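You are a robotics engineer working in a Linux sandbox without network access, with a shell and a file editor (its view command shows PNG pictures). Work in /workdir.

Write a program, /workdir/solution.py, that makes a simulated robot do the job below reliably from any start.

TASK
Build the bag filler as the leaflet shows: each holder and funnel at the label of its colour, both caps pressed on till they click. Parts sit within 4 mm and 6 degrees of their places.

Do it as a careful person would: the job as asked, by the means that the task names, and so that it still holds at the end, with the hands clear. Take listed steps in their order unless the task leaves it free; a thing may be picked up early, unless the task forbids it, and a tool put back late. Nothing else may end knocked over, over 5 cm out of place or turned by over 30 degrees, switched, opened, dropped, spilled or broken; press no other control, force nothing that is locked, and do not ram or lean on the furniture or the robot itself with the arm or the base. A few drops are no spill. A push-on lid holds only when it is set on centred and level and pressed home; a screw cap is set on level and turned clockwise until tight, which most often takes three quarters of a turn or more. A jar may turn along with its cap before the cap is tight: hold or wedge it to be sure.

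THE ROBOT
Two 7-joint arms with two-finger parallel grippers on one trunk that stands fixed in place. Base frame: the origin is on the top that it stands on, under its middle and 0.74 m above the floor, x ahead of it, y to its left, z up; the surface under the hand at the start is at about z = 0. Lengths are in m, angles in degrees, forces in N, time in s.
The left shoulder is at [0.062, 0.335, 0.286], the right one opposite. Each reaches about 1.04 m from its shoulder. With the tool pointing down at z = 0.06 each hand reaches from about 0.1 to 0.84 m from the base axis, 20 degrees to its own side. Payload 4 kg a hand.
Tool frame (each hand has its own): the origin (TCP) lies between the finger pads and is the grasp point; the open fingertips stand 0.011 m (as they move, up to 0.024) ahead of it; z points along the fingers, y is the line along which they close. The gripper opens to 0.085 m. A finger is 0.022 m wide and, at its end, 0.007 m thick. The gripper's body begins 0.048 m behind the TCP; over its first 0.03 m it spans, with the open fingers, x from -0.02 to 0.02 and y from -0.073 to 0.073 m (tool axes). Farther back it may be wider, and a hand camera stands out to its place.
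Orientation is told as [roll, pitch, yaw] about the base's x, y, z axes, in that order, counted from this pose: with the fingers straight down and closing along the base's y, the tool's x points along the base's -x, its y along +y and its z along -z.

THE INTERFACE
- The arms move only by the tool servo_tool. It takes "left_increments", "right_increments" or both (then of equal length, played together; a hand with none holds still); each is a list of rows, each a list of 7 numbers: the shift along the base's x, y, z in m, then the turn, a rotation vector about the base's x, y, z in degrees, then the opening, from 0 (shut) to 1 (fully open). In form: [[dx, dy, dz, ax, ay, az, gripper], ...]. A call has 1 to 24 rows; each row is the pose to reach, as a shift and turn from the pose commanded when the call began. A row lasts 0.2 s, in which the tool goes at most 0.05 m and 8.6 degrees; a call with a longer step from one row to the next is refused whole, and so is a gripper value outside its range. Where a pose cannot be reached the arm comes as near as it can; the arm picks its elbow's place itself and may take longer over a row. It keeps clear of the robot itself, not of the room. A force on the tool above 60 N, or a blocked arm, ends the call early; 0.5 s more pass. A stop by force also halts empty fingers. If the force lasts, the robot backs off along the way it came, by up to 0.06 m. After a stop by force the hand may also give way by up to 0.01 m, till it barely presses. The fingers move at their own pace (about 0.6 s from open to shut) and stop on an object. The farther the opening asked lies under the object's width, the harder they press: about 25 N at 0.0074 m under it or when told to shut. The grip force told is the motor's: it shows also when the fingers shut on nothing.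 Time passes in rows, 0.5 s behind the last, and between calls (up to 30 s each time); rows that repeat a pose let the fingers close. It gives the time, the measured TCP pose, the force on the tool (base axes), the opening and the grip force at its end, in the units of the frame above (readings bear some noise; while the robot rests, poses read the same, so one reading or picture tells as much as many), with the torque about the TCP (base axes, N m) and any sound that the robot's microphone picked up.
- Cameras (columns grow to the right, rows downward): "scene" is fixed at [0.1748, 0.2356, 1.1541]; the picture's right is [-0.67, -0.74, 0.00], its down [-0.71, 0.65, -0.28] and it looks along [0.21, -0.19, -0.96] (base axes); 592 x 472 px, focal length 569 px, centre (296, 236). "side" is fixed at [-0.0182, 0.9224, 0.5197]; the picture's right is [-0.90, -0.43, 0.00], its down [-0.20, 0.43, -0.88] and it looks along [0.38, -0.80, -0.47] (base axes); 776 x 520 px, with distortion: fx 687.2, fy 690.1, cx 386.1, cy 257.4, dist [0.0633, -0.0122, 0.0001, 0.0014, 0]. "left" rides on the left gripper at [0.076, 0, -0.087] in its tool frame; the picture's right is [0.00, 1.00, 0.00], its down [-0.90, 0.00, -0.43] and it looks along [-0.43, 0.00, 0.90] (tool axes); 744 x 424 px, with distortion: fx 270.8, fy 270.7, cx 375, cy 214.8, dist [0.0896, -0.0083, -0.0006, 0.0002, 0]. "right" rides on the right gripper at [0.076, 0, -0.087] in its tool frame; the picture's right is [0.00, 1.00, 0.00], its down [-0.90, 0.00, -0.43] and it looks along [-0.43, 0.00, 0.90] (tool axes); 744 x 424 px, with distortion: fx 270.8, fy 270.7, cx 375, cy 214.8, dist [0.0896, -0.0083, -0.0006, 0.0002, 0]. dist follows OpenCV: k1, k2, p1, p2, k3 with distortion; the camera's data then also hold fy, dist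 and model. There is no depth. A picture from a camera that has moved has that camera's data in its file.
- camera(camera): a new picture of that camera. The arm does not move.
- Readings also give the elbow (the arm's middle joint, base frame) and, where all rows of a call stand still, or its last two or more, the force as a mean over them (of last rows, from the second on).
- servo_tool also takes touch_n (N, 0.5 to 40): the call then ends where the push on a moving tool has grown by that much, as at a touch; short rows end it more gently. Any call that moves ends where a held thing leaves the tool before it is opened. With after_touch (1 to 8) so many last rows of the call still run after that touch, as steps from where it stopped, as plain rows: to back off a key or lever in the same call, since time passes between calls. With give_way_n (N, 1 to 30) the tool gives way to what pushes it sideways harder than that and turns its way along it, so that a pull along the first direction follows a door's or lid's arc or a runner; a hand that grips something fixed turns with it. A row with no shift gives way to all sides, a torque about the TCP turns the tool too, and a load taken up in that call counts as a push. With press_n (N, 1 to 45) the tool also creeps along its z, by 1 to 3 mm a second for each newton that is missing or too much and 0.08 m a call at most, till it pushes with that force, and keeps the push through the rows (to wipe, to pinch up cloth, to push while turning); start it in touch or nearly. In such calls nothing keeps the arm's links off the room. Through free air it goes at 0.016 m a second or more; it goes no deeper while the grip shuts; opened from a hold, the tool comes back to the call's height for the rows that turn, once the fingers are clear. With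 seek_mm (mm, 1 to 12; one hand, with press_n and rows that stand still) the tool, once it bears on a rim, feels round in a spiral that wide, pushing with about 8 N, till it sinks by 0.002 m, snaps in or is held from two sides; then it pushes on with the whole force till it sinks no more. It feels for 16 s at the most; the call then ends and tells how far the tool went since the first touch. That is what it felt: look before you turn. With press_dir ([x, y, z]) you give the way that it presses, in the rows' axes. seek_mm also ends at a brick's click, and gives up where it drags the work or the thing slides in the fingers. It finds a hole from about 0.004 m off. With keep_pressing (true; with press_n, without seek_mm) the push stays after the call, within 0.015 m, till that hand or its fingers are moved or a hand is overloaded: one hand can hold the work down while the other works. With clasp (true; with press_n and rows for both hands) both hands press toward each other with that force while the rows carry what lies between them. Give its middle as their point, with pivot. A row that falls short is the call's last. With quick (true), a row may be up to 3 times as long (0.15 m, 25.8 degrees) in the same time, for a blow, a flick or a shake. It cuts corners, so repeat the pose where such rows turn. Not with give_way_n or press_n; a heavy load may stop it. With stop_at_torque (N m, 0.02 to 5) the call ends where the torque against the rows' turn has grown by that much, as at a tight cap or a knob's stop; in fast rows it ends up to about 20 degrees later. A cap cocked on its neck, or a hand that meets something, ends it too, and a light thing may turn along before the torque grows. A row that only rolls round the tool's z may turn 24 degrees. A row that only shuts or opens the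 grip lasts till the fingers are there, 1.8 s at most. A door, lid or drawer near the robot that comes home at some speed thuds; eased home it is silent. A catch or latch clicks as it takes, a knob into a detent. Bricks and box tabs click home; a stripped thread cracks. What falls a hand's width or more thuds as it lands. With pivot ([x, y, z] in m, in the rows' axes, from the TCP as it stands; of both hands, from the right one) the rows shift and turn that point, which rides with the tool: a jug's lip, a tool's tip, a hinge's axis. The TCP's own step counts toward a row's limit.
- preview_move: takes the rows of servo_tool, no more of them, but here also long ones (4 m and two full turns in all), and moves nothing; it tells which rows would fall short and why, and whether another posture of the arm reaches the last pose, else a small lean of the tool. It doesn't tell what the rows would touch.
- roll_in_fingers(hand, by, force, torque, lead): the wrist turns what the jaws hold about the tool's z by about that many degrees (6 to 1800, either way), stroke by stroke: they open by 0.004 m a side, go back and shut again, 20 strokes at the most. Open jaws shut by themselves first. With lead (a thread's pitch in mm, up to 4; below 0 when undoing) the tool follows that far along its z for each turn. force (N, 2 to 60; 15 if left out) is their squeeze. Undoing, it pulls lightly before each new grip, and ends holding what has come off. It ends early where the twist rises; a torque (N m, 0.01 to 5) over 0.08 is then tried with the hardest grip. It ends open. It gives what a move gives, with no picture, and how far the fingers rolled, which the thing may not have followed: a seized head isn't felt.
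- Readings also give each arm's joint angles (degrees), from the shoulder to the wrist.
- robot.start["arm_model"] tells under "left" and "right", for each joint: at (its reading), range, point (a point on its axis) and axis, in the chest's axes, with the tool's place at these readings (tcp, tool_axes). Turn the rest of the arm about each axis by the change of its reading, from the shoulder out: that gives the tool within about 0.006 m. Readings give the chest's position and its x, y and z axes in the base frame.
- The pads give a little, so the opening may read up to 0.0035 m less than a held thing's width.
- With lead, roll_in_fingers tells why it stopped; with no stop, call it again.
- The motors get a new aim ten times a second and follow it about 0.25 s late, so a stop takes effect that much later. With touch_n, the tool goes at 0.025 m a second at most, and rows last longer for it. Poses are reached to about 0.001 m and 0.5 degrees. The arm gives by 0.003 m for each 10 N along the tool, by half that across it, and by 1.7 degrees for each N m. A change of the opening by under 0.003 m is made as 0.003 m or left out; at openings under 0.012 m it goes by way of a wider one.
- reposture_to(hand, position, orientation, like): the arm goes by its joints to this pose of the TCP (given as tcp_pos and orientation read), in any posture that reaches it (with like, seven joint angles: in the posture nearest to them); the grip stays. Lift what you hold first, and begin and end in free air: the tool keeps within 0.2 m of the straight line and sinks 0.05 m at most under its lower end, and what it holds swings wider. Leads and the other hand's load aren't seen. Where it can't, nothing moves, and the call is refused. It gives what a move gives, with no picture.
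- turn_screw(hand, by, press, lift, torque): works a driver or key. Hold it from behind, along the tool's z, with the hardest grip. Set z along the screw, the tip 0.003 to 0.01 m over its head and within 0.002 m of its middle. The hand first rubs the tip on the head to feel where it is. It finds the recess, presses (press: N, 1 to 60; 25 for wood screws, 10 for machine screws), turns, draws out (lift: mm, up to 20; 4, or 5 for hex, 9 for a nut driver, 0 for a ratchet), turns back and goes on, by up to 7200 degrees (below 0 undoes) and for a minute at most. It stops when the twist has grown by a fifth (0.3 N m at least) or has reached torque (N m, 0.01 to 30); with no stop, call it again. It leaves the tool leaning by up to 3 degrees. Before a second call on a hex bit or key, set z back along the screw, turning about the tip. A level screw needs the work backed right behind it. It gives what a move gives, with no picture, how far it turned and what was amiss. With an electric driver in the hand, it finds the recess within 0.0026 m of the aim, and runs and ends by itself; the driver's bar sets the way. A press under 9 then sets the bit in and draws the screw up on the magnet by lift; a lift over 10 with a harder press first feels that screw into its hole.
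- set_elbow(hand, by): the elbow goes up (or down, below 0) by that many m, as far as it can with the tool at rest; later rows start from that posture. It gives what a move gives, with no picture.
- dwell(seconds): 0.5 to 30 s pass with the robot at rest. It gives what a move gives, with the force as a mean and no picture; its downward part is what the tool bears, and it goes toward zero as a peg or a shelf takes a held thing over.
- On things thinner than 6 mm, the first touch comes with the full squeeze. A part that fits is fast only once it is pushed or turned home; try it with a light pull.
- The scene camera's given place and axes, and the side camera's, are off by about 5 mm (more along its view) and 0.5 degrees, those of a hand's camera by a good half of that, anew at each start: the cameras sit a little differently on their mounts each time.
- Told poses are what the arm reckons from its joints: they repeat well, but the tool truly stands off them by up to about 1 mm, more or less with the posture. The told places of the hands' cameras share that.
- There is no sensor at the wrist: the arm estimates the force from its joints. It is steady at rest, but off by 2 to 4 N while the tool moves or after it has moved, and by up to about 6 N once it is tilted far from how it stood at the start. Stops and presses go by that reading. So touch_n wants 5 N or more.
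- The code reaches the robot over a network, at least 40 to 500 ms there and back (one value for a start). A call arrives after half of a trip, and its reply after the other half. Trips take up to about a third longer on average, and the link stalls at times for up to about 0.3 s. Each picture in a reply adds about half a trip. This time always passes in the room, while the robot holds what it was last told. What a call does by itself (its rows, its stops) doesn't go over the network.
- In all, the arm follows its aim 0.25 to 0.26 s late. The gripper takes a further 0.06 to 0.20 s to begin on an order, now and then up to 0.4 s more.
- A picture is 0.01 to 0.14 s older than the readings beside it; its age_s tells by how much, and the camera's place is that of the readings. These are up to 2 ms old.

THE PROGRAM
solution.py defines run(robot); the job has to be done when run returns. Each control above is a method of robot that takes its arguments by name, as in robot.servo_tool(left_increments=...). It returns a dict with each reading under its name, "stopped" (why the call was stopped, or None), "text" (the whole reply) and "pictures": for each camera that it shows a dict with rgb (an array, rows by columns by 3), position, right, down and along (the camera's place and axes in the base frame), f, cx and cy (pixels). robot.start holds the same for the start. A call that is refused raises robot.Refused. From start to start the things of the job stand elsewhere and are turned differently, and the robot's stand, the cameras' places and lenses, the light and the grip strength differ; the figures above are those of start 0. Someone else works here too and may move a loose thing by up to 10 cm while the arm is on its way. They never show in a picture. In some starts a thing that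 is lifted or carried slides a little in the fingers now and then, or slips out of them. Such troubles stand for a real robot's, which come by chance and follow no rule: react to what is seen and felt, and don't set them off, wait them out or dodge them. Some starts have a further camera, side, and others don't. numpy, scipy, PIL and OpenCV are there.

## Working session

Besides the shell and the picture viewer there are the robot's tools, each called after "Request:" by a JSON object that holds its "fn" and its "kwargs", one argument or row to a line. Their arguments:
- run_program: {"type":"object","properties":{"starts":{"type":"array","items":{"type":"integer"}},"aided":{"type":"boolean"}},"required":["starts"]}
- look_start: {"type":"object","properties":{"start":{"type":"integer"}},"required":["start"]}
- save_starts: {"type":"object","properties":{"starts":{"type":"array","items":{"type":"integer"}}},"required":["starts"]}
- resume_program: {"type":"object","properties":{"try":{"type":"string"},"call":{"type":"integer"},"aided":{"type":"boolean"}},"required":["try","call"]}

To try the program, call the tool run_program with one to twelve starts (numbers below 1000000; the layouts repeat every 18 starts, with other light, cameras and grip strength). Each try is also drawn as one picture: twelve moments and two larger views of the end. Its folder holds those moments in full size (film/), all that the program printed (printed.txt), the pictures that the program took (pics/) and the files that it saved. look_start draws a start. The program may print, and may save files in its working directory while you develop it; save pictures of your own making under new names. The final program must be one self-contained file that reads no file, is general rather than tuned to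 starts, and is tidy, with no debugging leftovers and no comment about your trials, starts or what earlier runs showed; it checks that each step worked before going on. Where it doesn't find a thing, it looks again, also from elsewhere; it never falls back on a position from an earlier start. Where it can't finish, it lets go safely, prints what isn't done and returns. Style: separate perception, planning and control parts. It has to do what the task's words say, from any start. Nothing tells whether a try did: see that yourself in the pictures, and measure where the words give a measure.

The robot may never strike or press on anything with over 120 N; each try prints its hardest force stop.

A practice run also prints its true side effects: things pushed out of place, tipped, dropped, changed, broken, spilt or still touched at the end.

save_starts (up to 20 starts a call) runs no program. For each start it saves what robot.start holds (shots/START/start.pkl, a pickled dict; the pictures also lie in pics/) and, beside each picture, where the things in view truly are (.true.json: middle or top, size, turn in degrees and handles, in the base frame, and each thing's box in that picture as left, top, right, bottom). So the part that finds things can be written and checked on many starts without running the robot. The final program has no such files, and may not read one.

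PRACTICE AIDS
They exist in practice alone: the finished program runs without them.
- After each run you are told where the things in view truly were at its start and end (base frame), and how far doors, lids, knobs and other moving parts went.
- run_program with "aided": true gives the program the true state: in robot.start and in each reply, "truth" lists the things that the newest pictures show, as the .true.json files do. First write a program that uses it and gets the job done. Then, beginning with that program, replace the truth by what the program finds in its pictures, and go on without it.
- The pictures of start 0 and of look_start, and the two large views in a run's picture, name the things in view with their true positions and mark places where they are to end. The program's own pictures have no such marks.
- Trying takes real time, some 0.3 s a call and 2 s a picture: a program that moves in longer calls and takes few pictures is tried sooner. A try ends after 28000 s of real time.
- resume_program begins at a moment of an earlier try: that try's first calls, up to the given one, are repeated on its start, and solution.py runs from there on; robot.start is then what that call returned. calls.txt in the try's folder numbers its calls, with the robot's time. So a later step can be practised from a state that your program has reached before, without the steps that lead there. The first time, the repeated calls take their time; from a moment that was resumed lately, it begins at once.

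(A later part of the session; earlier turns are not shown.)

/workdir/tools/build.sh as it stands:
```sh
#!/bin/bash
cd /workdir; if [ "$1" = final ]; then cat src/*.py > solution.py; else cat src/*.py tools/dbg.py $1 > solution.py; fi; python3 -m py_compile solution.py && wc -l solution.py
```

Request:
{"fn": "run_program", "kwargs": {
  "starts": [40,41,42,43,44,45],
  "aided": false
}}

```text
start 40: the program ran to its end; ended at 1557 s after 663 calls; force stops 0; side effects: none; picture: runs/024_start40/film.png
truly, at the start (base frame, m): filler base middle [0.297, 0.222, 0.013], turned 34.0 degrees; upright middle [0.406, 0.673, 0.078], turned -91.0 degrees; upright middle [0.405, 0.598, 0.078], turned -91.0 degrees; funnel deck middle [0.333, 0.494, 0.021], turned -1.0 degrees; red bag holder middle [0.251, -0.277, 0.032], turned 17.0 degrees; red funnel middle [0.445, -0.13, 0.05], turned -90.0 degrees; stopper middle [0.377, -0.198, 0.047], turned 37.0 degrees; yellow bag holder middle [0.215, -0.058, 0.034], turned 163.0 degrees; yellow funnel middle [0.455, -0.26, 0.05], turned 4.0 degrees; stopper middle [0.114, -0.136, 0.013], turned 97.0 degrees; green bag holder middle [0.288, -0.148, 0.034], turned 54.0 degrees; green funnel middle [0.417, -0.045, 0.05], turned -113.0 degrees; stopper middle [0.526, -0.095, 0.039], turned -8.0 degrees; locking cap middle [0.316, 0.621, 0.018], turned -173.0 degrees; locking cap middle [0.328, 0.563, 0.018], turned -136.0 degrees; funnel board middle [0.35, -0.13, 0.012], turned -90.0 degrees
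truly, at the end (base frame, m): filler base middle [0.297, 0.222, 0.013], turned 34.0 degrees; upright middle [0.183, 0.145, 0.076], turned -146.0 degrees; upright middle [0.411, 0.3, 0.076], turned -146.0 degrees; funnel deck middle [0.297, 0.222, 0.129], turned 34.0 degrees; red bag holder middle [0.232, 0.177, 0.044], turned 34.0 degrees; red funnel middle [0.232, 0.177, 0.132], turned -86.0 degrees; stopper middle [0.231, 0.177, 0.16], turned 50.0 degrees; yellow bag holder middle [0.297, 0.222, 0.044], turned -145.0 degrees; yellow funnel middle [0.298, 0.223, 0.132], turned 53.0 degrees; stopper middle [0.364, 0.267, 0.16], turned -40.0 degrees; green bag holder middle [0.364, 0.268, 0.044], turned -146.0 degrees; green funnel middle [0.364, 0.267, 0.132], turned -73.0 degrees; stopper middle [0.297, 0.223, 0.16], turned 12.0 degrees; locking cap middle [0.183, 0.145, 0.144], turned 75.0 degrees; locking cap middle [0.411, 0.3, 0.145], turned 170.0 degrees; filler frame board middle [0.335, 0.579, 0.011], turned -91.0 degrees
Setback: the stopper has slipped out of the left hand.
The bag filler is built.

start 41: the program ran to its end; ended at 1616 s after 690 calls; force stops 0; side effects: none; picture: runs/024_start41/film.png
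truly, at the start (base frame, m): filler base middle [0.351, 0.056, 0.013], turned -90.0 degrees; upright middle [0.446, 0.523, 0.078], turned -88.0 degrees; upright middle [0.448, 0.448, 0.078], turned -88.0 degrees; funnel deck middle [0.381, 0.341, 0.021], turned 2.0 degrees; red bag holder middle [0.295, -0.458, 0.018], turned 178.0 degrees; red funnel middle [0.445, -0.28, 0.05], turned -90.0 degrees; stopper middle [0.365, -0.275, 0.047], turned -74.0 degrees; yellow bag holder middle [0.306, -0.16, 0.034], turned -40.0 degrees; yellow funnel middle [0.454, -0.455, 0.023], turned 13.0 degrees; stopper middle [0.31, -0.26, 0.047], turned 2.0 degrees; green bag holder middle [0.226, -0.286, 0.034], turned -135.0 degrees; green funnel middle [0.47, -0.17, 0.05], turned 162.0 degrees; stopper middle [0.299, -0.362, 0.047], turned 149.0 degrees; locking cap middle [0.374, 0.472, 0.018], turned 98.0 degrees; locking cap middle [0.33, 0.44, 0.018], turned -88.0 degrees; filler leaflet middle [0.62, 0.05, 0.133], turned -90.0 degrees
truly, at the end (base frame, m): filler base middle [0.351, 0.056, 0.013], turned -89.0 degrees; upright middle [0.353, -0.082, 0.076], turned -90.0 degrees; upright middle [0.35, 0.194, 0.076], turned -89.0 degrees; funnel deck middle [0.352, 0.056, 0.129], turned -89.0 degrees; red bag holder middle [0.349, 0.135, 0.044], turned -89.0 degrees; red funnel middle [0.351, 0.137, 0.132], turned -43.0 degrees; stopper middle [0.352, 0.058, 0.16], turned -57.0 degrees; yellow bag holder middle [0.351, 0.056, 0.044], turned -89.0 degrees; yellow funnel middle [0.352, 0.057, 0.132], turned 121.0 degrees; stopper middle [0.354, -0.023, 0.16], turned 37.0 degrees; green bag holder middle [0.352, -0.024, 0.044], turned -90.0 degrees; green funnel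 middle [0.353, -0.023, 0.132], turned -169.0 degrees; stopper middle [0.35, 0.138, 0.16], turned -100.0 degrees; locking cap middle [0.353, -0.082, 0.144], turned 18.0 degrees; locking cap middle [0.35, 0.194, 0.144], turned -142.0 degrees; funnel board middle [0.35, -0.28, 0.012], turned -90.0 degrees
The bag filler is built.

start 42: the program ran to its end; ended at 1488 s after 622 calls; force stops 0; side effects: none; picture: runs/024_start42/film.png
truly, at the start (base frame, m): filler base middle [0.29, 0.108, 0.013], turned -89.0 degrees; upright middle [0.393, 0.573, 0.078], turned -85.0 degrees; upright middle [0.4, 0.498, 0.078], turned -85.0 degrees; funnel deck middle [0.34, 0.387, 0.021], turned 5.0 degrees; red bag holder middle [0.174, -0.363, 0.031], turned 14.0 degrees; red funnel middle [0.468, -0.242, 0.05], turned -172.0 degrees; stopper middle [0.301, -0.159, 0.047], turned 156.0 degrees; yellow bag holder middle [0.233, -0.128, 0.034], turned -147.0 degrees; yellow funnel middle [0.31, -0.356, 0.05], turned -80.0 degrees; stopper middle [0.322, -0.288, 0.047], turned -75.0 degrees; green bag holder middle [0.177, -0.258, 0.032], turned -129.0 degrees; green funnel middle [0.451, -0.099, 0.05], turned 0.0 degrees; stopper middle [0.384, -0.153, 0.047], turned 179.0 degrees; locking cap middle [0.32, 0.546, 0.018], turned 41.0 degrees; locking cap middle [0.373, 0.457, 0.018], turned -95.0 degrees; filler leaflet middle [0.62, 0.1, 0.133], turned -90.0 degrees
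truly, at the end (base frame, m): filler base middle [0.29, 0.108, 0.013], turned -89.0 degrees; upright middle [0.292, -0.03, 0.076], turned -90.0 degrees; upright middle [0.288, 0.246, 0.076], turned -89.0 degrees; funnel deck middle [0.29, 0.108, 0.129], turned -89.0 degrees; red bag holder middle [0.289, 0.188, 0.044], turned -90.0 degrees; red funnel middle [0.289, 0.188, 0.132], turned -126.0 degrees; stopper middle [0.292, 0.027, 0.16], turned 159.0 degrees; yellow bag holder middle [0.29, 0.107, 0.044], turned -89.0 degrees; yellow funnel middle [0.29, 0.109, 0.132], turned -21.0 degrees; stopper middle [0.289, 0.189, 0.16], turned -28.0 degrees; green bag holder middle [0.29, 0.028, 0.044], turned 91.0 degrees; green funnel middle [0.292, 0.028, 0.132], turned 31.0 degrees; stopper middle [0.29, 0.109, 0.16], turned -144.0 degrees; locking cap middle [0.292, -0.031, 0.145], turned -54.0 degrees; locking cap middle [0.288, 0.246, 0.144], turned -137.0 degrees; filler frame board middle [0.332, 0.472, 0.011], turned -85.0 degrees
Setback: the holder is not as it was seen before.
Setback: the deck has slipped out of the left hand.
The bag filler is built.

start 43: the program ran to its end; ended at 1354 s after 646 calls; force stops 0; side effects: none; picture: runs/024_start43/film.png
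truly, at the start (base frame, m): filler base middle [0.27, 0.104, 0.013], turned -93.0 degrees; upright middle [0.365, 0.52, 0.078], turned -91.0 degrees; upright middle [0.364, 0.445, 0.078], turned -91.0 degrees; funnel deck middle [0.292, 0.341, 0.021], turned -1.0 degrees; red bag holder middle [0.223, -0.351, 0.034], turned 137.0 degrees; red funnel middle [0.446, -0.178, 0.05], turned 75.0 degrees; stopper middle [0.326, -0.215, 0.047], turned 12.0 degrees; yellow bag holder middle [0.198, -0.126, 0.034], turned -23.0 degrees; yellow funnel middle [0.381, -0.406, 0.023], turned -130.0 degrees; stopper middle [0.285, -0.098, 0.047], turned 0.0 degrees; green bag holder middle [0.212, -0.234, 0.034], turned -63.0 degrees; green funnel middle [0.415, -0.097, 0.05], turned 3.0 degrees; stopper middle [0.123, -0.195, 0.039], turned 167.0 degrees; locking cap middle [0.261, 0.576, 0.011], turned -175.0 degrees; locking cap middle [0.136, 0.503, 0.018], turned -36.0 degrees; funnel board middle [0.3, -0.23, 0.012], turned -90.0 degrees
truly, at the end (base frame, m): filler base middle [0.27, 0.104, 0.013], turned -93.0 degrees; upright middle [0.262, -0.033, 0.076], turned -93.0 degrees; upright middle [0.278, 0.242, 0.076], turned -93.0 degrees; funnel deck middle [0.27, 0.104, 0.129], turned -94.0 degrees; red bag holder middle [0.274, 0.185, 0.044], turned -93.0 degrees; red funnel middle [0.275, 0.185, 0.132], turned 99.0 degrees; stopper middle [0.269, 0.105, 0.16], turned 20.0 degrees; yellow bag holder middle [0.27, 0.105, 0.044], turned -93.0 degrees; yellow funnel middle [0.27, 0.105, 0.132], turned -15.0 degrees; stopper middle [0.265, 0.026, 0.16], turned -8.0 degrees; green bag holder middle [0.265, 0.024, 0.044], turned 87.0 degrees; green funnel middle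 [0.265, 0.025, 0.132], turned 30.0 degrees; stopper middle [0.275, 0.185, 0.16], turned -143.0 degrees; locking cap middle [0.262, -0.033, 0.144], turned -34.0 degrees; locking cap middle [0.278, 0.242, 0.144], turned -127.0 degrees; filler frame board middle [0.293, 0.426, 0.011], turned -91.0 degrees
The bag filler is built.

start 44: the program ran to its end; ended at 1384 s after 579 calls; force stops 0; side effects: none; picture: runs/024_start44/film.png
truly, at the start (base frame, m): filler base middle [0.321, 0.104, 0.013], turned -23.0 degrees; upright middle [0.511, 0.514, 0.078], turned -93.0 degrees; upright middle [0.507, 0.439, 0.078], turned -93.0 degrees; funnel deck middle [0.431, 0.338, 0.021], turned -3.0 degrees; red bag holder middle [0.239, -0.373, 0.034], turned -112.0 degrees; red funnel middle [0.437, -0.253, 0.05], turned -124.0 degrees; stopper middle [0.248, -0.31, 0.047], turned -177.0 degrees; yellow bag holder middle [0.222, -0.203, 0.034], turned 12.0 degrees; yellow funnel middle [0.411, -0.413, 0.05], turned -30.0 degrees; stopper middle [0.336, -0.312, 0.047], turned 32.0 degrees; green bag holder middle [0.2, -0.302, 0.034], turned -86.0 degrees; green funnel middle [0.332, -0.212, 0.05], turned 18.0 degrees; stopper middle [0.323, -0.4, 0.047], turned 20.0 degrees; locking cap middle [0.232, 0.427, 0.01], turned -43.0 degrees; locking cap middle [0.387, 0.456, 0.018], turned 26.0 degrees; filler leaflet middle [0.62, 0.05, 0.133], turned -90.0 degrees
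truly, at the end (base frame, m): filler base middle [0.321, 0.104, 0.013], turned -23.0 degrees; upright middle [0.194, 0.158, 0.076], turned 157.0 degrees; upright middle [0.448, 0.05, 0.076], turned 157.0 degrees; funnel deck middle [0.322, 0.104, 0.129], turned -23.0 degrees; red bag holder middle [0.248, 0.135, 0.044], turned -23.0 degrees; red funnel middle [0.248, 0.136, 0.132], turned -69.0 degrees; stopper middle [0.323, 0.104, 0.16], turned -110.0 degrees; yellow bag holder middle [0.321, 0.104, 0.044], turned -23.0 degrees; yellow funnel middle [0.323, 0.104, 0.132], turned 22.0 degrees; stopper middle [0.396, 0.072, 0.16], turned 86.0 degrees; green bag holder middle [0.395, 0.073, 0.044], turned -24.0 degrees; green funnel middle [0.396, 0.072, 0.132], turned 39.0 degrees; stopper middle [0.249, 0.136, 0.16], turned 108.0 degrees; locking cap middle [0.194, 0.158, 0.144], turned -131.0 degrees; locking cap middle [0.448, 0.05, 0.144], turned -43.0 degrees; funnel board middle [0.31, -0.295, 0.012], turned -86.0 degrees
The bag filler is built.

start 45: the program ran to its end; ended at 1284 s after 516 calls; force stops 0; side effects: none; picture: runs/024_start45/film.png
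truly, at the start (base frame, m): filler base middle [0.317, 0.277, 0.013], turned 6.0 degrees; upright middle [0.392, 0.616, 0.078], turned -103.0 degrees; upright middle [0.374, 0.543, 0.078], turned -103.0 degrees; funnel deck middle [0.282, 0.457, 0.021], turned -13.0 degrees; red bag holder middle [0.248, -0.183, 0.034], turned -97.0 degrees; red funnel middle [0.412, -0.068, 0.05], turned 22.0 degrees; stopper middle [0.183, -0.178, 0.047], turned 162.0 degrees; yellow bag holder middle [0.236, 0.027, 0.034], turned -92.0 degrees; yellow funnel middle [0.48, -0.191, 0.05], turned -150.0 degrees; stopper middle [0.277, -0.082, 0.047], turned 58.0 degrees; green bag holder middle [0.201, -0.08, 0.034], turned 43.0 degrees; green funnel middle [0.471, 0.054, 0.05], turned -103.0 degrees; stopper middle [0.301, -0.146, 0.047], turned -178.0 degrees; locking cap middle [0.233, 0.679, 0.018], turned 177.0 degrees; locking cap middle [0.262, 0.559, 0.018], turned -137.0 degrees; funnel board middle [0.343, -0.064, 0.012], turned -92.0 degrees
truly, at the end (base frame, m): filler base middle [0.318, 0.277, 0.013], turned 6.0 degrees; upright middle [0.18, 0.262, 0.076], turned -174.0 degrees; upright middle [0.455, 0.292, 0.076], turned -174.0 degrees; funnel deck middle [0.318, 0.278, 0.129], turned 6.0 degrees; red bag holder middle [0.237, 0.269, 0.044], turned 6.0 degrees; red funnel middle [0.239, 0.27, 0.132], turned 57.0 degrees; stopper middle [0.398, 0.286, 0.16], turned -135.0 degrees; yellow bag holder middle [0.318, 0.278, 0.044], turned 6.0 degrees; yellow funnel middle [0.318, 0.278, 0.132], turned -115.0 degrees; stopper middle [0.239, 0.27, 0.16], turned 94.0 degrees; green bag holder middle [0.397, 0.286, 0.044], turned -174.0 degrees; green funnel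 middle [0.398, 0.286, 0.132], turned -79.0 degrees; stopper middle [0.318, 0.278, 0.16], turned -130.0 degrees; locking cap middle [0.455, 0.292, 0.144], turned 106.0 degrees; locking cap middle [0.18, 0.262, 0.144], turned 139.0 degrees; filler frame board middle [0.301, 0.54, 0.011], turned -103.0 degrees
The bag filler is built.
```

View /workdir/runs/024_start42/film.png

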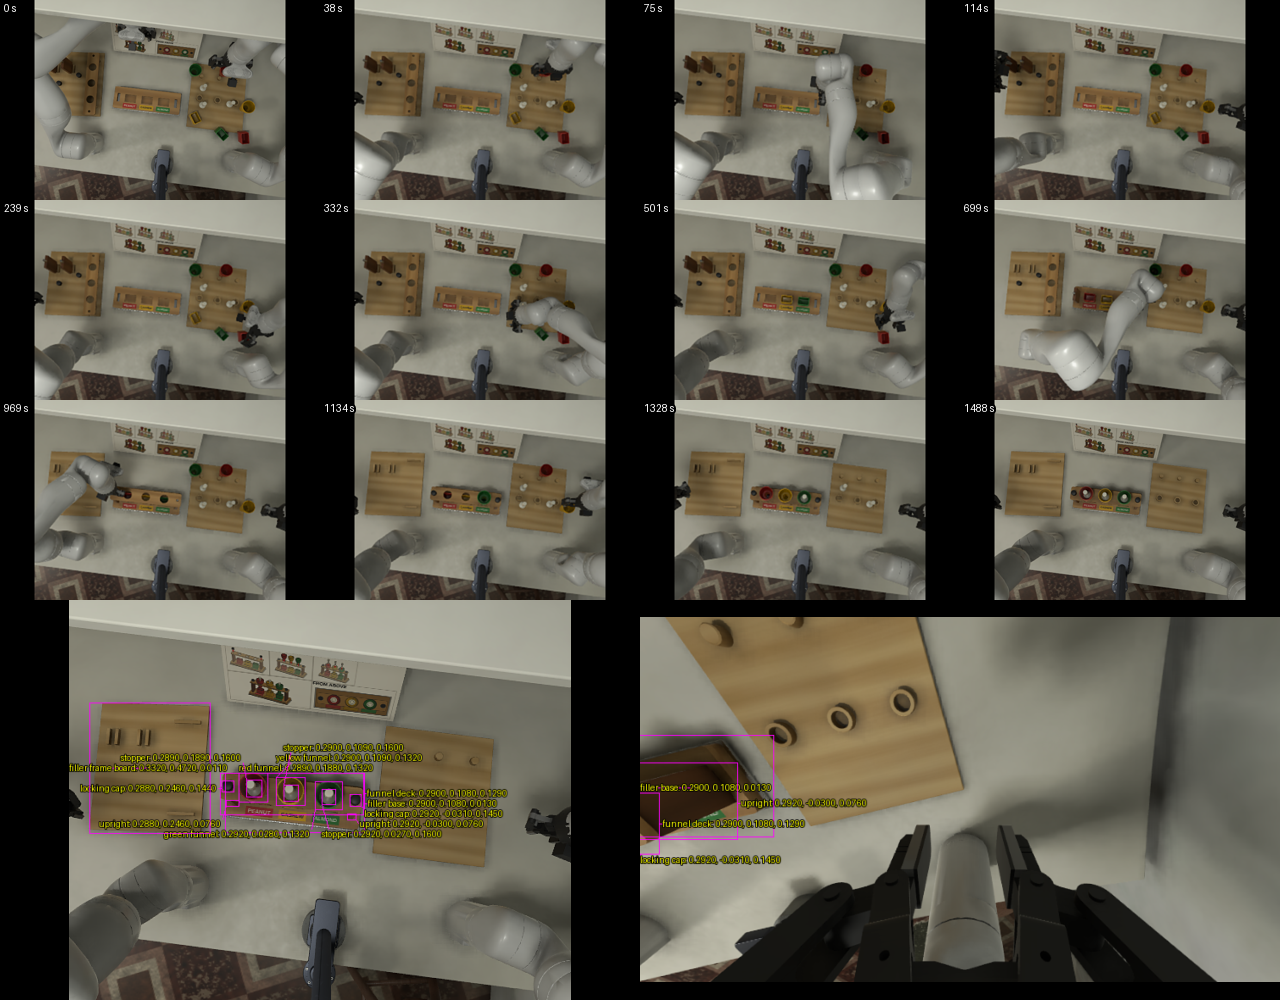

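```bash
cd /workdir && ls runs/024_start42 runs/024_start42/film && cat runs/024_start42/printed.txt && ls start0/pics
```

```text
runs/024_start42:
calls.txt
film
film.png
pics
printed.txt
solution.py

runs/024_start42/film:
00_0s.png
01_38s.png
02_75s.png
03_114s.png
04_239s.png
05_332s.png
06_501s.png
07_699s.png
08_969s.png
09_1134s.png
10_1328s.png
11_1488s.png
Setback: the holder is not as it was seen before.
Setback: the deck has slipped out of the left hand.
The bag filler is built.
000_left.json
000_left.png
000_right.json
000_right.png
000_scene.json
000_scene.png
000_side.json
000_side.png
```

Request:
{"fn": "run_program", "kwargs": {
  "starts": [46,47,48,49,50,51],
  "aided": false
}}

```text
start 46: the program ran to its end; ended at 1716 s after 768 calls; force stops 0; side effects: none; picture: runs/025_start46/film.png
truly, at the start (base frame, m): filler base middle [0.236, 0.051, 0.013], turned -85.0 degrees; upright middle [0.368, 0.478, 0.078], turned -91.0 degrees; upright middle [0.366, 0.403, 0.078], turned -91.0 degrees; funnel deck middle [0.294, 0.3, 0.021], turned -1.0 degrees; red bag holder middle [0.169, -0.429, 0.032], turned -78.0 degrees; red funnel middle [0.395, -0.28, 0.05], turned -90.0 degrees; stopper middle [0.256, -0.219, 0.047], turned -126.0 degrees; yellow bag holder middle [0.174, -0.177, 0.034], turned -172.0 degrees; yellow funnel middle [0.358, -0.457, 0.023], turned 122.0 degrees; stopper middle [0.532, -0.327, 0.013], turned 128.0 degrees; green bag holder middle [0.18, -0.293, 0.034], turned 87.0 degrees; green funnel middle [0.352, -0.197, 0.05], turned 93.0 degrees; stopper middle [0.247, -0.35, 0.047], turned -48.0 degrees; locking cap middle [0.207, 0.52, 0.018], turned 82.0 degrees; locking cap middle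 [0.312, 0.42, 0.018], turned 1.0 degrees; filler leaflet middle [0.573, 0.028, 0.133], turned -90.0 degrees
truly, at the end (base frame, m): filler base middle [0.236, 0.051, 0.013], turned -85.0 degrees; upright middle [0.249, -0.087, 0.076], turned -85.0 degrees; upright middle [0.224, 0.188, 0.076], turned -85.0 degrees; funnel deck middle [0.236, 0.051, 0.129], turned 95.0 degrees; red bag holder middle [0.229, 0.131, 0.044], turned 95.0 degrees; red funnel middle [0.228, 0.132, 0.132], turned -28.0 degrees; stopper middle [0.244, -0.03, 0.16], turned -174.0 degrees; yellow bag holder middle [0.236, 0.051, 0.044], turned 96.0 degrees; yellow funnel middle [0.236, 0.051, 0.132], turned 21.0 degrees; stopper middle [0.228, 0.132, 0.16], turned 135.0 degrees; green bag holder middle [0.243, -0.028, 0.044], turned 95.0 degrees; green funnel middle [0.244, -0.03, 0.132], turned 85.0 degrees; stopper middle [0.236, 0.052, 0.16], turned 25.0 degrees; locking cap middle [0.249, -0.086, 0.144], turned -47.0 degrees; locking cap middle [0.224, 0.188, 0.144], turned -58.0 degrees; funnel board middle [0.3, -0.28, 0.012], turned -90.0 degrees
The bag filler is built.

start 47: the program ran to its end; ended at 1413 s after 661 calls; force stops 0; side effects: none; picture: runs/025_start47/film.png
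truly, at the start (base frame, m): filler base middle [0.362, 0.049, 0.013], turned -93.0 degrees; upright middle [0.379, 0.496, 0.078], turned -83.0 degrees; upright middle [0.389, 0.422, 0.078], turned -83.0 degrees; funnel deck middle [0.333, 0.309, 0.021], turned 7.0 degrees; red bag holder middle [0.24, -0.368, 0.034], turned -90.0 degrees; red funnel middle [0.445, -0.28, 0.05], turned -90.0 degrees; stopper middle [0.378, -0.386, 0.047], turned -131.0 degrees; yellow bag holder middle [0.2, -0.166, 0.034], turned 35.0 degrees; yellow funnel middle [0.496, -0.372, 0.05], turned 3.0 degrees; stopper middle [0.124, -0.385, 0.013], turned -85.0 degrees; green bag holder middle [0.207, -0.287, 0.034], turned -5.0 degrees; green funnel middle [0.324, -0.244, 0.05], turned -41.0 degrees; stopper middle [0.292, -0.368, 0.047], turned 135.0 degrees; locking cap middle [0.31, 0.524, 0.018], turned 10.0 degrees; locking cap middle [0.224, 0.458, 0.018], turned -143.0 degrees; filler leaflet middle [0.62, 0.05, 0.133], turned -90.0 degrees
truly, at the end (base frame, m): filler base middle [0.362, 0.049, 0.013], turned -93.0 degrees; upright middle [0.355, -0.089, 0.076], turned -93.0 degrees; upright middle [0.371, 0.187, 0.076], turned -93.0 degrees; funnel deck middle [0.363, 0.049, 0.129], turned -93.0 degrees; red bag holder middle [0.367, 0.129, 0.044], turned -93.0 degrees; red funnel middle [0.368, 0.129, 0.132], turned -47.0 degrees; stopper middle [0.364, 0.049, 0.16], turned -58.0 degrees; yellow bag holder middle [0.362, 0.049, 0.044], turned 86.0 degrees; yellow funnel middle [0.364, 0.05, 0.132], turned 59.0 degrees; stopper middle [0.368, 0.129, 0.16], turned 108.0 degrees; green bag holder middle [0.357, -0.031, 0.044], turned 87.0 degrees; green funnel middle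 [0.359, -0.03, 0.132], turned -16.0 degrees; stopper middle [0.359, -0.029, 0.16], turned -159.0 degrees; locking cap middle [0.355, -0.089, 0.144], turned -74.0 degrees; locking cap middle [0.371, 0.187, 0.144], turned 153.0 degrees; funnel board middle [0.35, -0.28, 0.012], turned -90.0 degrees
Setback: the right arm has met something.
The bag filler is built.

start 48: the program ran to its end; ended at 1516 s after 648 calls; force stops 0; side effects: none; picture: runs/025_start48/film.png
truly, at the start (base frame, m): filler base middle [0.297, 0.142, 0.013], turned 123.0 degrees; upright middle [0.412, 0.586, 0.078], turned -89.0 degrees; upright middle [0.414, 0.511, 0.078], turned -89.0 degrees; funnel deck middle [0.346, 0.405, 0.021], turned 1.0 degrees; red bag holder middle [0.25, -0.235, 0.034], turned 23.0 degrees; red funnel middle [0.471, -0.193, 0.05], turned -157.0 degrees; stopper middle [0.384, -0.074, 0.047], turned 176.0 degrees; yellow bag holder middle [0.269, -0.078, 0.034], turned 156.0 degrees; yellow funnel middle [0.466, -0.289, 0.05], turned -23.0 degrees; stopper middle [0.304, -0.295, 0.047], turned 79.0 degrees; green bag holder middle [0.227, -0.165, 0.034], turned -144.0 degrees; green funnel middle [0.445, -0.092, 0.05], turned -90.0 degrees; stopper middle [0.379, -0.291, 0.047], turned -49.0 degrees; locking cap middle [0.266, 0.614, 0.018], turned 84.0 degrees; locking cap middle [0.167, 0.49, 0.011], turned 102.0 degrees; filler leaflet middle [0.62, 0.15, 0.133], turned -90.0 degrees
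truly, at the end (base frame, m): filler base middle [0.297, 0.142, 0.013], turned 123.0 degrees; upright middle [0.372, 0.026, 0.076], turned -57.0 degrees; upright middle [0.223, 0.258, 0.076], turned -57.0 degrees; funnel deck middle [0.298, 0.142, 0.129], turned -57.0 degrees; red bag holder middle [0.341, 0.075, 0.044], turned 123.0 degrees; red funnel middle [0.342, 0.075, 0.132], turned -124.0 degrees; stopper middle [0.342, 0.075, 0.16], turned -178.0 degrees; yellow bag holder middle [0.298, 0.142, 0.044], turned 123.0 degrees; yellow funnel middle [0.299, 0.142, 0.132], turned 37.0 degrees; stopper middle [0.299, 0.141, 0.16], turned 127.0 degrees; green bag holder middle [0.254, 0.209, 0.044], turned -57.0 degrees; green funnel middle [0.256, 0.209, 0.132], turned -63.0 degrees; stopper middle [0.256, 0.209, 0.16], turned 3.0 degrees; locking cap middle [0.223, 0.258, 0.144], turned 1.0 degrees; locking cap middle [0.372, 0.026, 0.144], turned -4.0 degrees; filler frame board middle [0.344, 0.49, 0.011], turned -89.0 degrees
Setback: the holder isn't between the fingers.
The bag filler is built.

start 49: the program ran to its end; ended at 1836 s after 736 calls; force stops 0; side effects: none; picture: runs/025_start49/film.png
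truly, at the start (base frame, m): filler base middle [0.285, 0.113, 0.013], turned 178.0 degrees; upright middle [0.361, 0.539, 0.078], turned -91.0 degrees; upright middle [0.359, 0.464, 0.078], turned -91.0 degrees; funnel deck middle [0.287, 0.36, 0.021], turned -1.0 degrees; red bag holder middle [0.157, -0.382, 0.032], turned 144.0 degrees; red funnel middle [0.484, -0.225, 0.023], turned 149.0 degrees; stopper middle [0.28, -0.176, 0.047], turned -33.0 degrees; yellow bag holder middle [0.156, -0.13, 0.034], turned 148.0 degrees; yellow funnel middle [0.35, -0.332, 0.05], turned 155.0 degrees; stopper middle [0.256, -0.267, 0.047], turned 94.0 degrees; green bag holder middle [0.133, -0.254, 0.034], turned 18.0 degrees; green funnel middle [0.376, -0.145, 0.05], turned -89.0 degrees; stopper middle [0.226, -0.345, 0.047], turned -25.0 degrees; locking cap middle [0.132, 0.56, 0.018], turned 113.0 degrees; locking cap middle [0.188, 0.419, 0.018], turned 179.0 degrees; funnel board middle [0.282, -0.234, 0.012], turned -89.0 degrees
truly, at the end (base frame, m): filler base middle [0.285, 0.111, 0.013], turned 177.0 degrees; upright middle [0.147, 0.118, 0.076], turned 177.0 degrees; upright middle [0.423, 0.104, 0.076], turned 177.0 degrees; funnel deck middle [0.286, 0.111, 0.129], turned -3.0 degrees; red bag holder middle [0.365, 0.107, 0.044], turned -3.0 degrees; red funnel middle [0.366, 0.106, 0.132], turned -18.0 degrees; stopper middle [0.286, 0.112, 0.16], turned -20.0 degrees; yellow bag holder middle [0.286, 0.111, 0.044], turned 177.0 degrees; yellow funnel middle [0.286, 0.112, 0.132], turned -150.0 degrees; stopper middle [0.207, 0.117, 0.16], turned 145.0 degrees; green bag holder middle [0.206, 0.115, 0.044], turned -3.0 degrees; green funnel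 middle [0.206, 0.117, 0.132], turned -47.0 degrees; stopper middle [0.366, 0.106, 0.16], turned 35.0 degrees; locking cap middle [0.423, 0.104, 0.145], turned 7.0 degrees; locking cap middle [0.147, 0.118, 0.144], turned 78.0 degrees; filler frame board middle [0.289, 0.445, 0.011], turned -91.0 degrees
Setback: the holder doesn't sit right in its place.
The bag filler is built.

start 50: the program ran to its end; ended at 1450 s after 665 calls; force stops 0; side effects: none; picture: runs/025_start50/film.png
truly, at the start (base frame, m): filler base middle [0.324, 0.136, 0.013], turned 14.0 degrees; upright middle [0.39, 0.581, 0.078], turned -84.0 degrees; upright middle [0.397, 0.506, 0.078], turned -84.0 degrees; funnel deck middle [0.337, 0.395, 0.021], turned 6.0 degrees; red bag holder middle [0.197, -0.319, 0.034], turned 130.0 degrees; red funnel middle [0.446, -0.21, 0.05], turned -90.0 degrees; stopper middle [0.265, -0.308, 0.047], turned -113.0 degrees; yellow bag holder middle [0.229, -0.085, 0.034], turned 38.0 degrees; yellow funnel middle [0.383, -0.287, 0.05], turned 171.0 degrees; stopper middle [0.59, -0.189, 0.013], turned -54.0 degrees; green bag holder middle [0.221, -0.228, 0.034], turned -123.0 degrees; green funnel middle [0.445, -0.122, 0.05], turned -90.0 degrees; stopper middle [0.296, -0.186, 0.047], turned -42.0 degrees; locking cap middle [0.202, 0.579, 0.018], turned 109.0 degrees; locking cap middle [0.328, 0.526, 0.018], turned 158.0 degrees; filler leaflet middle [0.623, 0.173, 0.133], turned -89.0 degrees
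truly, at the end (base frame, m): filler base middle [0.324, 0.136, 0.013], turned 14.0 degrees; upright middle [0.19, 0.102, 0.076], turned -166.0 degrees; upright middle [0.457, 0.17, 0.076], turned -166.0 degrees; funnel deck middle [0.324, 0.136, 0.129], turned 15.0 degrees; red bag holder middle [0.247, 0.116, 0.044], turned -165.0 degrees; red funnel middle [0.247, 0.117, 0.132], turned -30.0 degrees; stopper middle [0.324, 0.137, 0.16], turned -60.0 degrees; yellow bag holder middle [0.324, 0.137, 0.044], turned 15.0 degrees; yellow funnel middle [0.324, 0.137, 0.132], turned -135.0 degrees; stopper middle [0.402, 0.156, 0.16], turned -91.0 degrees; green bag holder middle [0.401, 0.156, 0.044], turned 14.0 degrees; green funnel middle [0.402, 0.157, 0.132], turned -60.0 degrees; stopper middle [0.247, 0.117, 0.16], turned -18.0 degrees; locking cap middle [0.191, 0.102, 0.144], turned -13.0 degrees; locking cap middle [0.457, 0.171, 0.145], turned 113.0 degrees; filler frame board middle [0.329, 0.48, 0.011], turned -84.0 degrees
Setback: the holder isn't between the fingers.
Setback: the funnel has slipped out of the right hand.
The bag filler is built.

start 51: the program ran to its end; ended at 1633 s after 670 calls; force stops 0; side effects: none; picture: runs/025_start51/film.png
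truly, at the start (base frame, m): filler base middle [0.412, -0.002, 0.013], turned 80.0 degrees; upright middle [0.399, 0.471, 0.078], turned -86.0 degrees; upright middle [0.404, 0.396, 0.078], turned -86.0 degrees; funnel deck middle [0.341, 0.286, 0.021], turned 4.0 degrees; red bag holder middle [0.274, -0.446, 0.034], turned 116.0 degrees; red funnel middle [0.445, -0.33, 0.05], turned -90.0 degrees; stopper middle [0.308, -0.239, 0.047], turned -168.0 degrees; yellow bag holder middle [0.24, -0.242, 0.034], turned -90.0 degrees; yellow funnel middle [0.456, -0.464, 0.05], turned -55.0 degrees; stopper middle [0.272, -0.305, 0.047], turned -60.0 degrees; green bag holder middle [0.204, -0.33, 0.034], turned 34.0 degrees; green funnel middle [0.445, -0.242, 0.05], turned -90.0 degrees; stopper middle [0.379, -0.386, 0.047], turned -120.0 degrees; locking cap middle [0.275, 0.441, 0.018], turned -124.0 degrees; locking cap middle [0.333, 0.403, 0.018], turned -82.0 degrees; filler leaflet middle [0.62, 0.0, 0.133], turned -90.0 degrees
truly, at the end (base frame, m): filler base middle [0.412, -0.002, 0.013], turned 80.0 degrees; upright middle [0.389, -0.138, 0.076], turned -100.0 degrees; upright middle [0.436, 0.134, 0.076], turned -100.0 degrees; funnel deck middle [0.413, -0.002, 0.129], turned -100.0 degrees; red bag holder middle [0.398, -0.081, 0.044], turned -100.0 degrees; red funnel middle [0.399, -0.08, 0.132], turned -55.0 degrees; stopper middle [0.399, -0.08, 0.16], turned -161.0 degrees; yellow bag holder middle [0.411, -0.002, 0.044], turned 80.0 degrees; yellow funnel middle [0.414, -0.001, 0.132], turned -4.0 degrees; stopper middle [0.414, -0.001, 0.16], turned -14.0 degrees; green bag holder middle [0.425, 0.076, 0.044], turned -100.0 degrees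; green funnel middle [0.426, 0.077, 0.132], turned -55.0 degrees; stopper middle [0.426, 0.078, 0.16], turned -27.0 degrees; locking cap middle [0.389, -0.138, 0.144], turned 160.0 degrees; locking cap middle [0.436, 0.134, 0.144], turned -128.0 degrees; funnel board middle [0.35, -0.33, 0.012], turned -90.0 degrees
The bag filler is built.
```

```bash
cd /workdir && head -c 1500 runs/025_start47/calls.txt; echo; grep -n -i -E "stop|block|force" runs/025_start47/calls.txt | head -10; ls runs/025_start47/pics | wc -l; ls runs/025_start47/pics | head -5
```

```text
1 2.0 s servo_tool
2 3.5 s reposture_to
3 9.1 s servo_tool
4 12.7 s servo_tool
5 18.6 s servo_tool
6 21.0 s servo_tool
7 21.1 s camera
8 23.3 s servo_tool
9 23.4 s camera
10 25.5 s servo_tool
11 25.6 s camera
12 27.5 s servo_tool
13 27.6 s camera
14 29.7 s servo_tool
15 29.8 s camera
16 31.9 s servo_tool
17 32.0 s camera
18 36.0 s servo_tool
19 36.1 s camera
20 38.2 s servo_tool
21 38.4 s camera
22 40.5 s servo_tool
23 40.6 s camera
24 43.0 s servo_tool
25 45.0 s reposture_to
26 46.9 s servo_tool
27 49.0 s reposture_to
28 50.4 s servo_tool
29 54.1 s servo_tool
30 54.2 s camera
31 56.9 s servo_tool
32 57.0 s camera
33 59.4 s servo_tool
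34 59.5 s camera
35 61.2 s servo_tool
36 61.3 s camera
37 63.8 s servo_tool
38 63.9 s camera
39 66.6 s servo_tool
40 66.7 s camera
41 70.8 s servo_tool
42 71.0 s camera
43 73.1 s servo_tool
44 73.2 s camera
45 75.3 s servo_tool
46 75.4 s camera
47 107.3 s servo_tool
48 109.2 s reposture_to
49 110.7 s servo_tool
50 112.6 s reposture_to
51 117.1 s servo_tool
52 119.0 s reposture_to
53 121.9 s servo_tool
54 123.2 s reposture_to
55 124.7 s servo_tool
56 124.8 s camera
57 128.5 s servo_tool
58 128.7 s camera
59 132.4 s servo_tool
60 132.5 s camera
61 137.7 s servo_tool
62 139.9 s reposture_to
63 141.1 s servo_tool
64 145.6 s servo_tool
65 145.7 s camera
66 149.8 s servo_tool
67 149.9 s camera
68 154.4 s servo_tool
69 154.5 s camera
70 186.0 s servo_tool
71 187.6 s reposture_to
72 188.9 s servo_tool
73 190.2 s reposture_to
74 193.0 s servo_tool
75 194
278
000_left.json
000_left.png
000_right.json
000_right.png
000_scene.json
```

View /workdir/runs/025_start47/film.png

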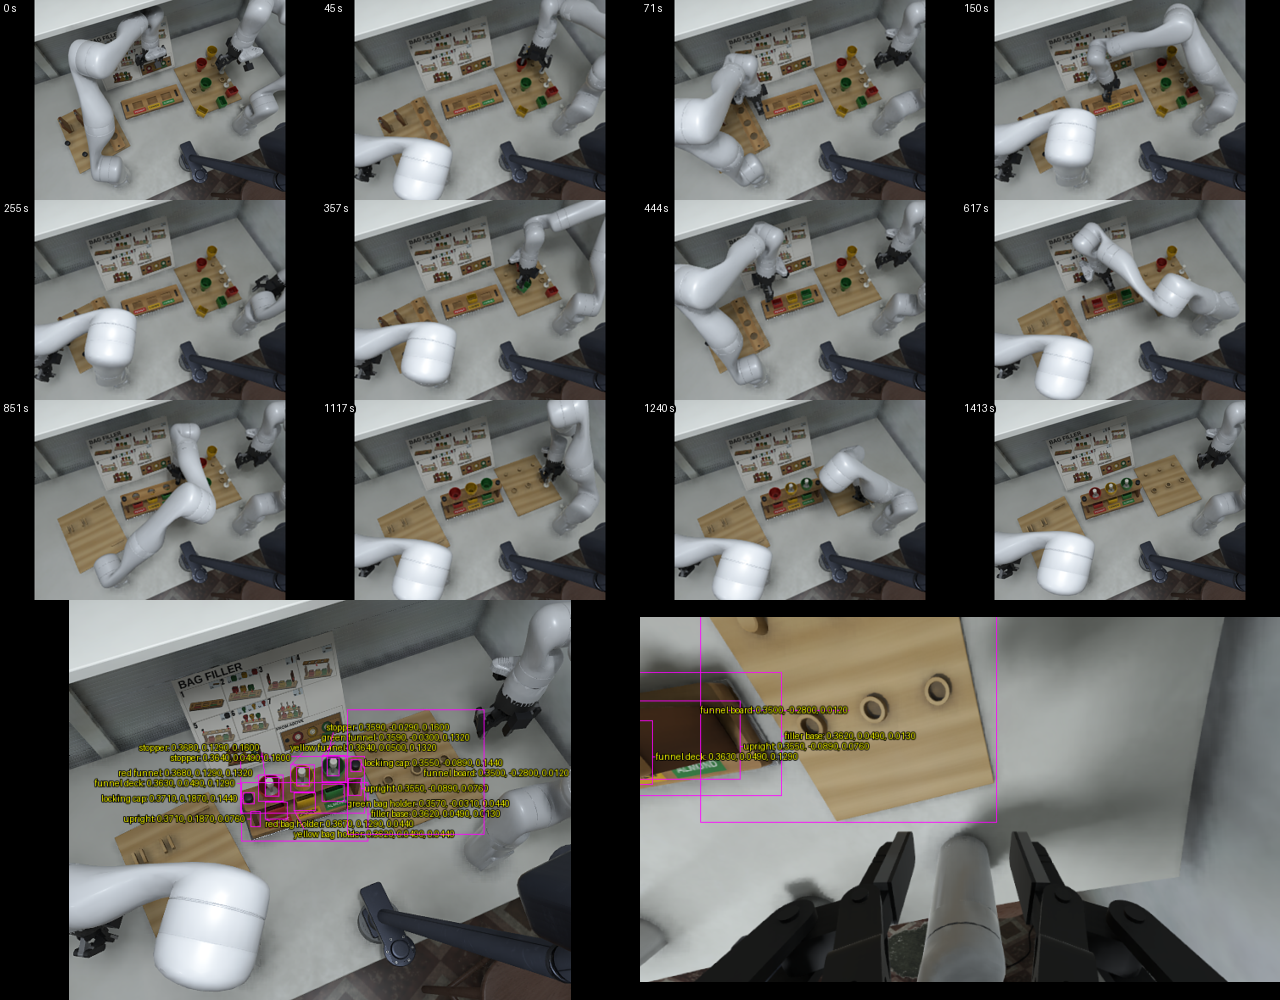

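```bash
cd /workdir && export OMP_NUM_THREADS=1 && tools/build.sh && cat tools/lg.sh
```

```text
2814 solution.py
#!/bin/bash
# condensed log of the setbacks of a run: lg.sh 019_start3
grep "SHOVE\|SETBACK\|IDENT\|REVISE\|NOTICE\|DROPPED\|PLAN.*-> \[" /workdir/runs/$1/log.txt | tail -n +${2:-2} | sed 's/ MB [0-9]* real [0-9]*//; s/np.True_/T/g; s/np.False_/F/g; s/ views//; s/gone \[\] //; s/missing \[\]//; s/new \[\] //' | grep -v "^REVISE [0-9]* cpu [0-9]* $" | cut -c1-${3:-170}
```

Request:
{"fn": "run_program", "kwargs": {
  "starts": [47,48,49,50],
  "aided": true
}}

```text
start 47: the program ran to its end; ended at 1353 s after 618 calls; force stops 0; side effects: none; picture: runs/026_start47/film.png
truly, at the start (base frame, m): filler base middle [0.362, 0.049, 0.013], turned -93.0 degrees; upright middle [0.379, 0.496, 0.078], turned -83.0 degrees; upright middle [0.389, 0.422, 0.078], turned -83.0 degrees; funnel deck middle [0.333, 0.309, 0.021], turned 7.0 degrees; red bag holder middle [0.24, -0.368, 0.034], turned -90.0 degrees; red funnel middle [0.445, -0.28, 0.05], turned -90.0 degrees; stopper middle [0.378, -0.386, 0.047], turned -131.0 degrees; yellow bag holder middle [0.2, -0.166, 0.034], turned 35.0 degrees; yellow funnel middle [0.496, -0.372, 0.05], turned 3.0 degrees; stopper middle [0.124, -0.385, 0.013], turned -85.0 degrees; green bag holder middle [0.207, -0.287, 0.034], turned -5.0 degrees; green funnel middle [0.324, -0.244, 0.05], turned -41.0 degrees; stopper middle [0.292, -0.368, 0.047], turned 135.0 degrees; locking cap middle [0.31, 0.524, 0.018], turned 10.0 degrees; locking cap middle [0.224, 0.458, 0.018], turned -143.0 degrees; filler leaflet middle [0.62, 0.05, 0.133], turned -90.0 degrees
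truly, at the end (base frame, m): filler base middle [0.362, 0.049, 0.013], turned -93.0 degrees; upright middle [0.354, -0.089, 0.076], turned -93.0 degrees; upright middle [0.371, 0.186, 0.076], turned -93.0 degrees; funnel deck middle [0.363, 0.049, 0.129], turned -94.0 degrees; red bag holder middle [0.368, 0.129, 0.044], turned -93.0 degrees; red funnel middle [0.369, 0.129, 0.132], turned -47.0 degrees; stopper middle [0.363, 0.05, 0.16], turned -59.0 degrees; yellow bag holder middle [0.362, 0.049, 0.044], turned 87.0 degrees; yellow funnel middle [0.364, 0.05, 0.132], turned 60.0 degrees; stopper middle [0.369, 0.13, 0.16], turned 108.0 degrees; green bag holder middle [0.358, -0.031, 0.044], turned 87.0 degrees; green funnel middle [0.358, -0.03, 0.132], turned -15.0 degrees; stopper middle [0.359, -0.03, 0.16], turned -172.0 degrees; locking cap middle [0.354, -0.089, 0.144], turned -71.0 degrees; locking cap middle [0.371, 0.186, 0.144], turned 164.0 degrees; funnel board middle [0.35, -0.28, 0.012], turned -90.0 degrees
The bag filler is built.
calls 618 views 131 cpu 305 real 1059 MB 351

start 48: the program ran to its end; ended at 1437 s after 623 calls; force stops 0; side effects: none; picture: runs/026_start48/film.png
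truly, at the start (base frame, m): filler base middle [0.297, 0.142, 0.013], turned 123.0 degrees; upright middle [0.412, 0.586, 0.078], turned -89.0 degrees; upright middle [0.414, 0.511, 0.078], turned -89.0 degrees; funnel deck middle [0.346, 0.405, 0.021], turned 1.0 degrees; red bag holder middle [0.25, -0.235, 0.034], turned 23.0 degrees; red funnel middle [0.471, -0.193, 0.05], turned -157.0 degrees; stopper middle [0.384, -0.074, 0.047], turned 176.0 degrees; yellow bag holder middle [0.269, -0.078, 0.034], turned 156.0 degrees; yellow funnel middle [0.466, -0.289, 0.05], turned -23.0 degrees; stopper middle [0.304, -0.295, 0.047], turned 79.0 degrees; green bag holder middle [0.227, -0.165, 0.034], turned -144.0 degrees; green funnel middle [0.445, -0.092, 0.05], turned -90.0 degrees; stopper middle [0.379, -0.291, 0.047], turned -49.0 degrees; locking cap middle [0.266, 0.614, 0.018], turned 84.0 degrees; locking cap middle [0.167, 0.49, 0.011], turned 102.0 degrees; filler leaflet middle [0.62, 0.15, 0.133], turned -90.0 degrees
truly, at the end (base frame, m): filler base middle [0.297, 0.142, 0.013], turned 123.0 degrees; upright middle [0.373, 0.026, 0.076], turned -57.0 degrees; upright middle [0.223, 0.258, 0.076], turned -57.0 degrees; funnel deck middle [0.298, 0.141, 0.129], turned -57.0 degrees; red bag holder middle [0.341, 0.074, 0.044], turned 123.0 degrees; red funnel middle [0.341, 0.074, 0.132], turned -124.0 degrees; stopper middle [0.342, 0.074, 0.16], turned 180.0 degrees; yellow bag holder middle [0.297, 0.141, 0.044], turned 123.0 degrees; yellow funnel middle [0.298, 0.142, 0.132], turned 39.0 degrees; stopper middle [0.298, 0.141, 0.16], turned 139.0 degrees; green bag holder middle [0.253, 0.209, 0.044], turned -57.0 degrees; green funnel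 middle [0.255, 0.208, 0.132], turned -67.0 degrees; stopper middle [0.255, 0.208, 0.16], turned -1.0 degrees; locking cap middle [0.223, 0.258, 0.144], turned 5.0 degrees; locking cap middle [0.373, 0.025, 0.144], turned -130.0 degrees; filler frame board middle [0.344, 0.49, 0.011], turned -89.0 degrees
The bag filler is built.
calls 623 views 131 cpu 256 real 1004 MB 362

start 49: the program ran to its end; ended at 1727 s after 707 calls; force stops 0; side effects: none; picture: runs/026_start49/film.png
truly, at the start (base frame, m): filler base middle [0.285, 0.113, 0.013], turned 178.0 degrees; upright middle [0.361, 0.539, 0.078], turned -91.0 degrees; upright middle [0.359, 0.464, 0.078], turned -91.0 degrees; funnel deck middle [0.287, 0.36, 0.021], turned -1.0 degrees; red bag holder middle [0.157, -0.382, 0.032], turned 144.0 degrees; red funnel middle [0.484, -0.225, 0.023], turned 149.0 degrees; stopper middle [0.28, -0.176, 0.047], turned -33.0 degrees; yellow bag holder middle [0.156, -0.13, 0.034], turned 148.0 degrees; yellow funnel middle [0.35, -0.332, 0.05], turned 155.0 degrees; stopper middle [0.256, -0.267, 0.047], turned 94.0 degrees; green bag holder middle [0.133, -0.254, 0.034], turned 18.0 degrees; green funnel middle [0.376, -0.145, 0.05], turned -89.0 degrees; stopper middle [0.226, -0.345, 0.047], turned -25.0 degrees; locking cap middle [0.132, 0.56, 0.018], turned 113.0 degrees; locking cap middle [0.188, 0.419, 0.018], turned 179.0 degrees; funnel board middle [0.282, -0.234, 0.012], turned -89.0 degrees
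truly, at the end (base frame, m): filler base middle [0.257, 0.186, 0.013], turned 178.0 degrees; upright middle [0.119, 0.191, 0.076], turned 178.0 degrees; upright middle [0.395, 0.181, 0.076], turned 178.0 degrees; funnel deck middle [0.257, 0.186, 0.129], turned -2.0 degrees; red bag holder middle [0.337, 0.183, 0.044], turned -2.0 degrees; red funnel middle [0.338, 0.184, 0.132], turned -18.0 degrees; stopper middle [0.257, 0.187, 0.16], turned 8.0 degrees; yellow bag holder middle [0.257, 0.187, 0.044], turned 178.0 degrees; yellow funnel middle [0.258, 0.187, 0.132], turned -150.0 degrees; stopper middle [0.338, 0.184, 0.16], turned -154.0 degrees; green bag holder middle [0.176, 0.19, 0.044], turned -2.0 degrees; green funnel middle [0.178, 0.19, 0.132], turned -47.0 degrees; stopper middle [0.179, 0.19, 0.16], turned 58.0 degrees; locking cap middle [0.395, 0.181, 0.145], turned 30.0 degrees; locking cap middle [0.119, 0.191, 0.145], turned 79.0 degrees; filler frame board middle [0.289, 0.445, 0.011], turned -91.0 degrees
Setback: the place for the yellow holder is not where it was.
The bag filler is built.
calls 707 views 143 cpu 307 real 1174 MB 361

start 50: the program ran to its end; ended at 1548 s after 711 calls; force stops 0; side effects: none; picture: runs/026_start50/film.png
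truly, at the start (base frame, m): filler base middle [0.324, 0.136, 0.013], turned 14.0 degrees; upright middle [0.39, 0.581, 0.078], turned -84.0 degrees; upright middle [0.397, 0.506, 0.078], turned -84.0 degrees; funnel deck middle [0.337, 0.395, 0.021], turned 6.0 degrees; red bag holder middle [0.197, -0.319, 0.034], turned 130.0 degrees; red funnel middle [0.446, -0.21, 0.05], turned -90.0 degrees; stopper middle [0.265, -0.308, 0.047], turned -113.0 degrees; yellow bag holder middle [0.229, -0.085, 0.034], turned 38.0 degrees; yellow funnel middle [0.383, -0.287, 0.05], turned 171.0 degrees; stopper middle [0.59, -0.189, 0.013], turned -54.0 degrees; green bag holder middle [0.221, -0.228, 0.034], turned -123.0 degrees; green funnel middle [0.445, -0.122, 0.05], turned -90.0 degrees; stopper middle [0.296, -0.186, 0.047], turned -42.0 degrees; locking cap middle [0.202, 0.579, 0.018], turned 109.0 degrees; locking cap middle [0.328, 0.526, 0.018], turned 158.0 degrees; filler leaflet middle [0.623, 0.173, 0.133], turned -89.0 degrees
truly, at the end (base frame, m): filler base middle [0.324, 0.136, 0.013], turned 14.0 degrees; upright middle [0.19, 0.102, 0.076], turned -165.0 degrees; upright middle [0.457, 0.171, 0.076], turned -165.0 degrees; funnel deck middle [0.324, 0.136, 0.129], turned 15.0 degrees; red bag holder middle [0.246, 0.116, 0.044], turned -165.0 degrees; red funnel middle [0.247, 0.117, 0.132], turned -30.0 degrees; stopper middle [0.401, 0.156, 0.16], turned -73.0 degrees; yellow bag holder middle [0.324, 0.136, 0.044], turned 15.0 degrees; yellow funnel middle [0.324, 0.136, 0.132], turned -131.0 degrees; stopper middle [0.325, 0.136, 0.16], turned -82.0 degrees; green bag holder middle [0.401, 0.155, 0.044], turned 15.0 degrees; green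 funnel middle [0.401, 0.156, 0.132], turned -74.0 degrees; stopper middle [0.247, 0.116, 0.16], turned -22.0 degrees; locking cap middle [0.191, 0.102, 0.144], turned -4.0 degrees; locking cap middle [0.457, 0.171, 0.144], turned 99.0 degrees; filler frame board middle [0.329, 0.48, 0.011], turned -84.0 degrees
Setback: the cap isn't between the fingers.
Setback: the stopper has slipped out of the right hand.
The bag filler is built.
calls 711 views 150 cpu 288 real 1070 MB 350
```

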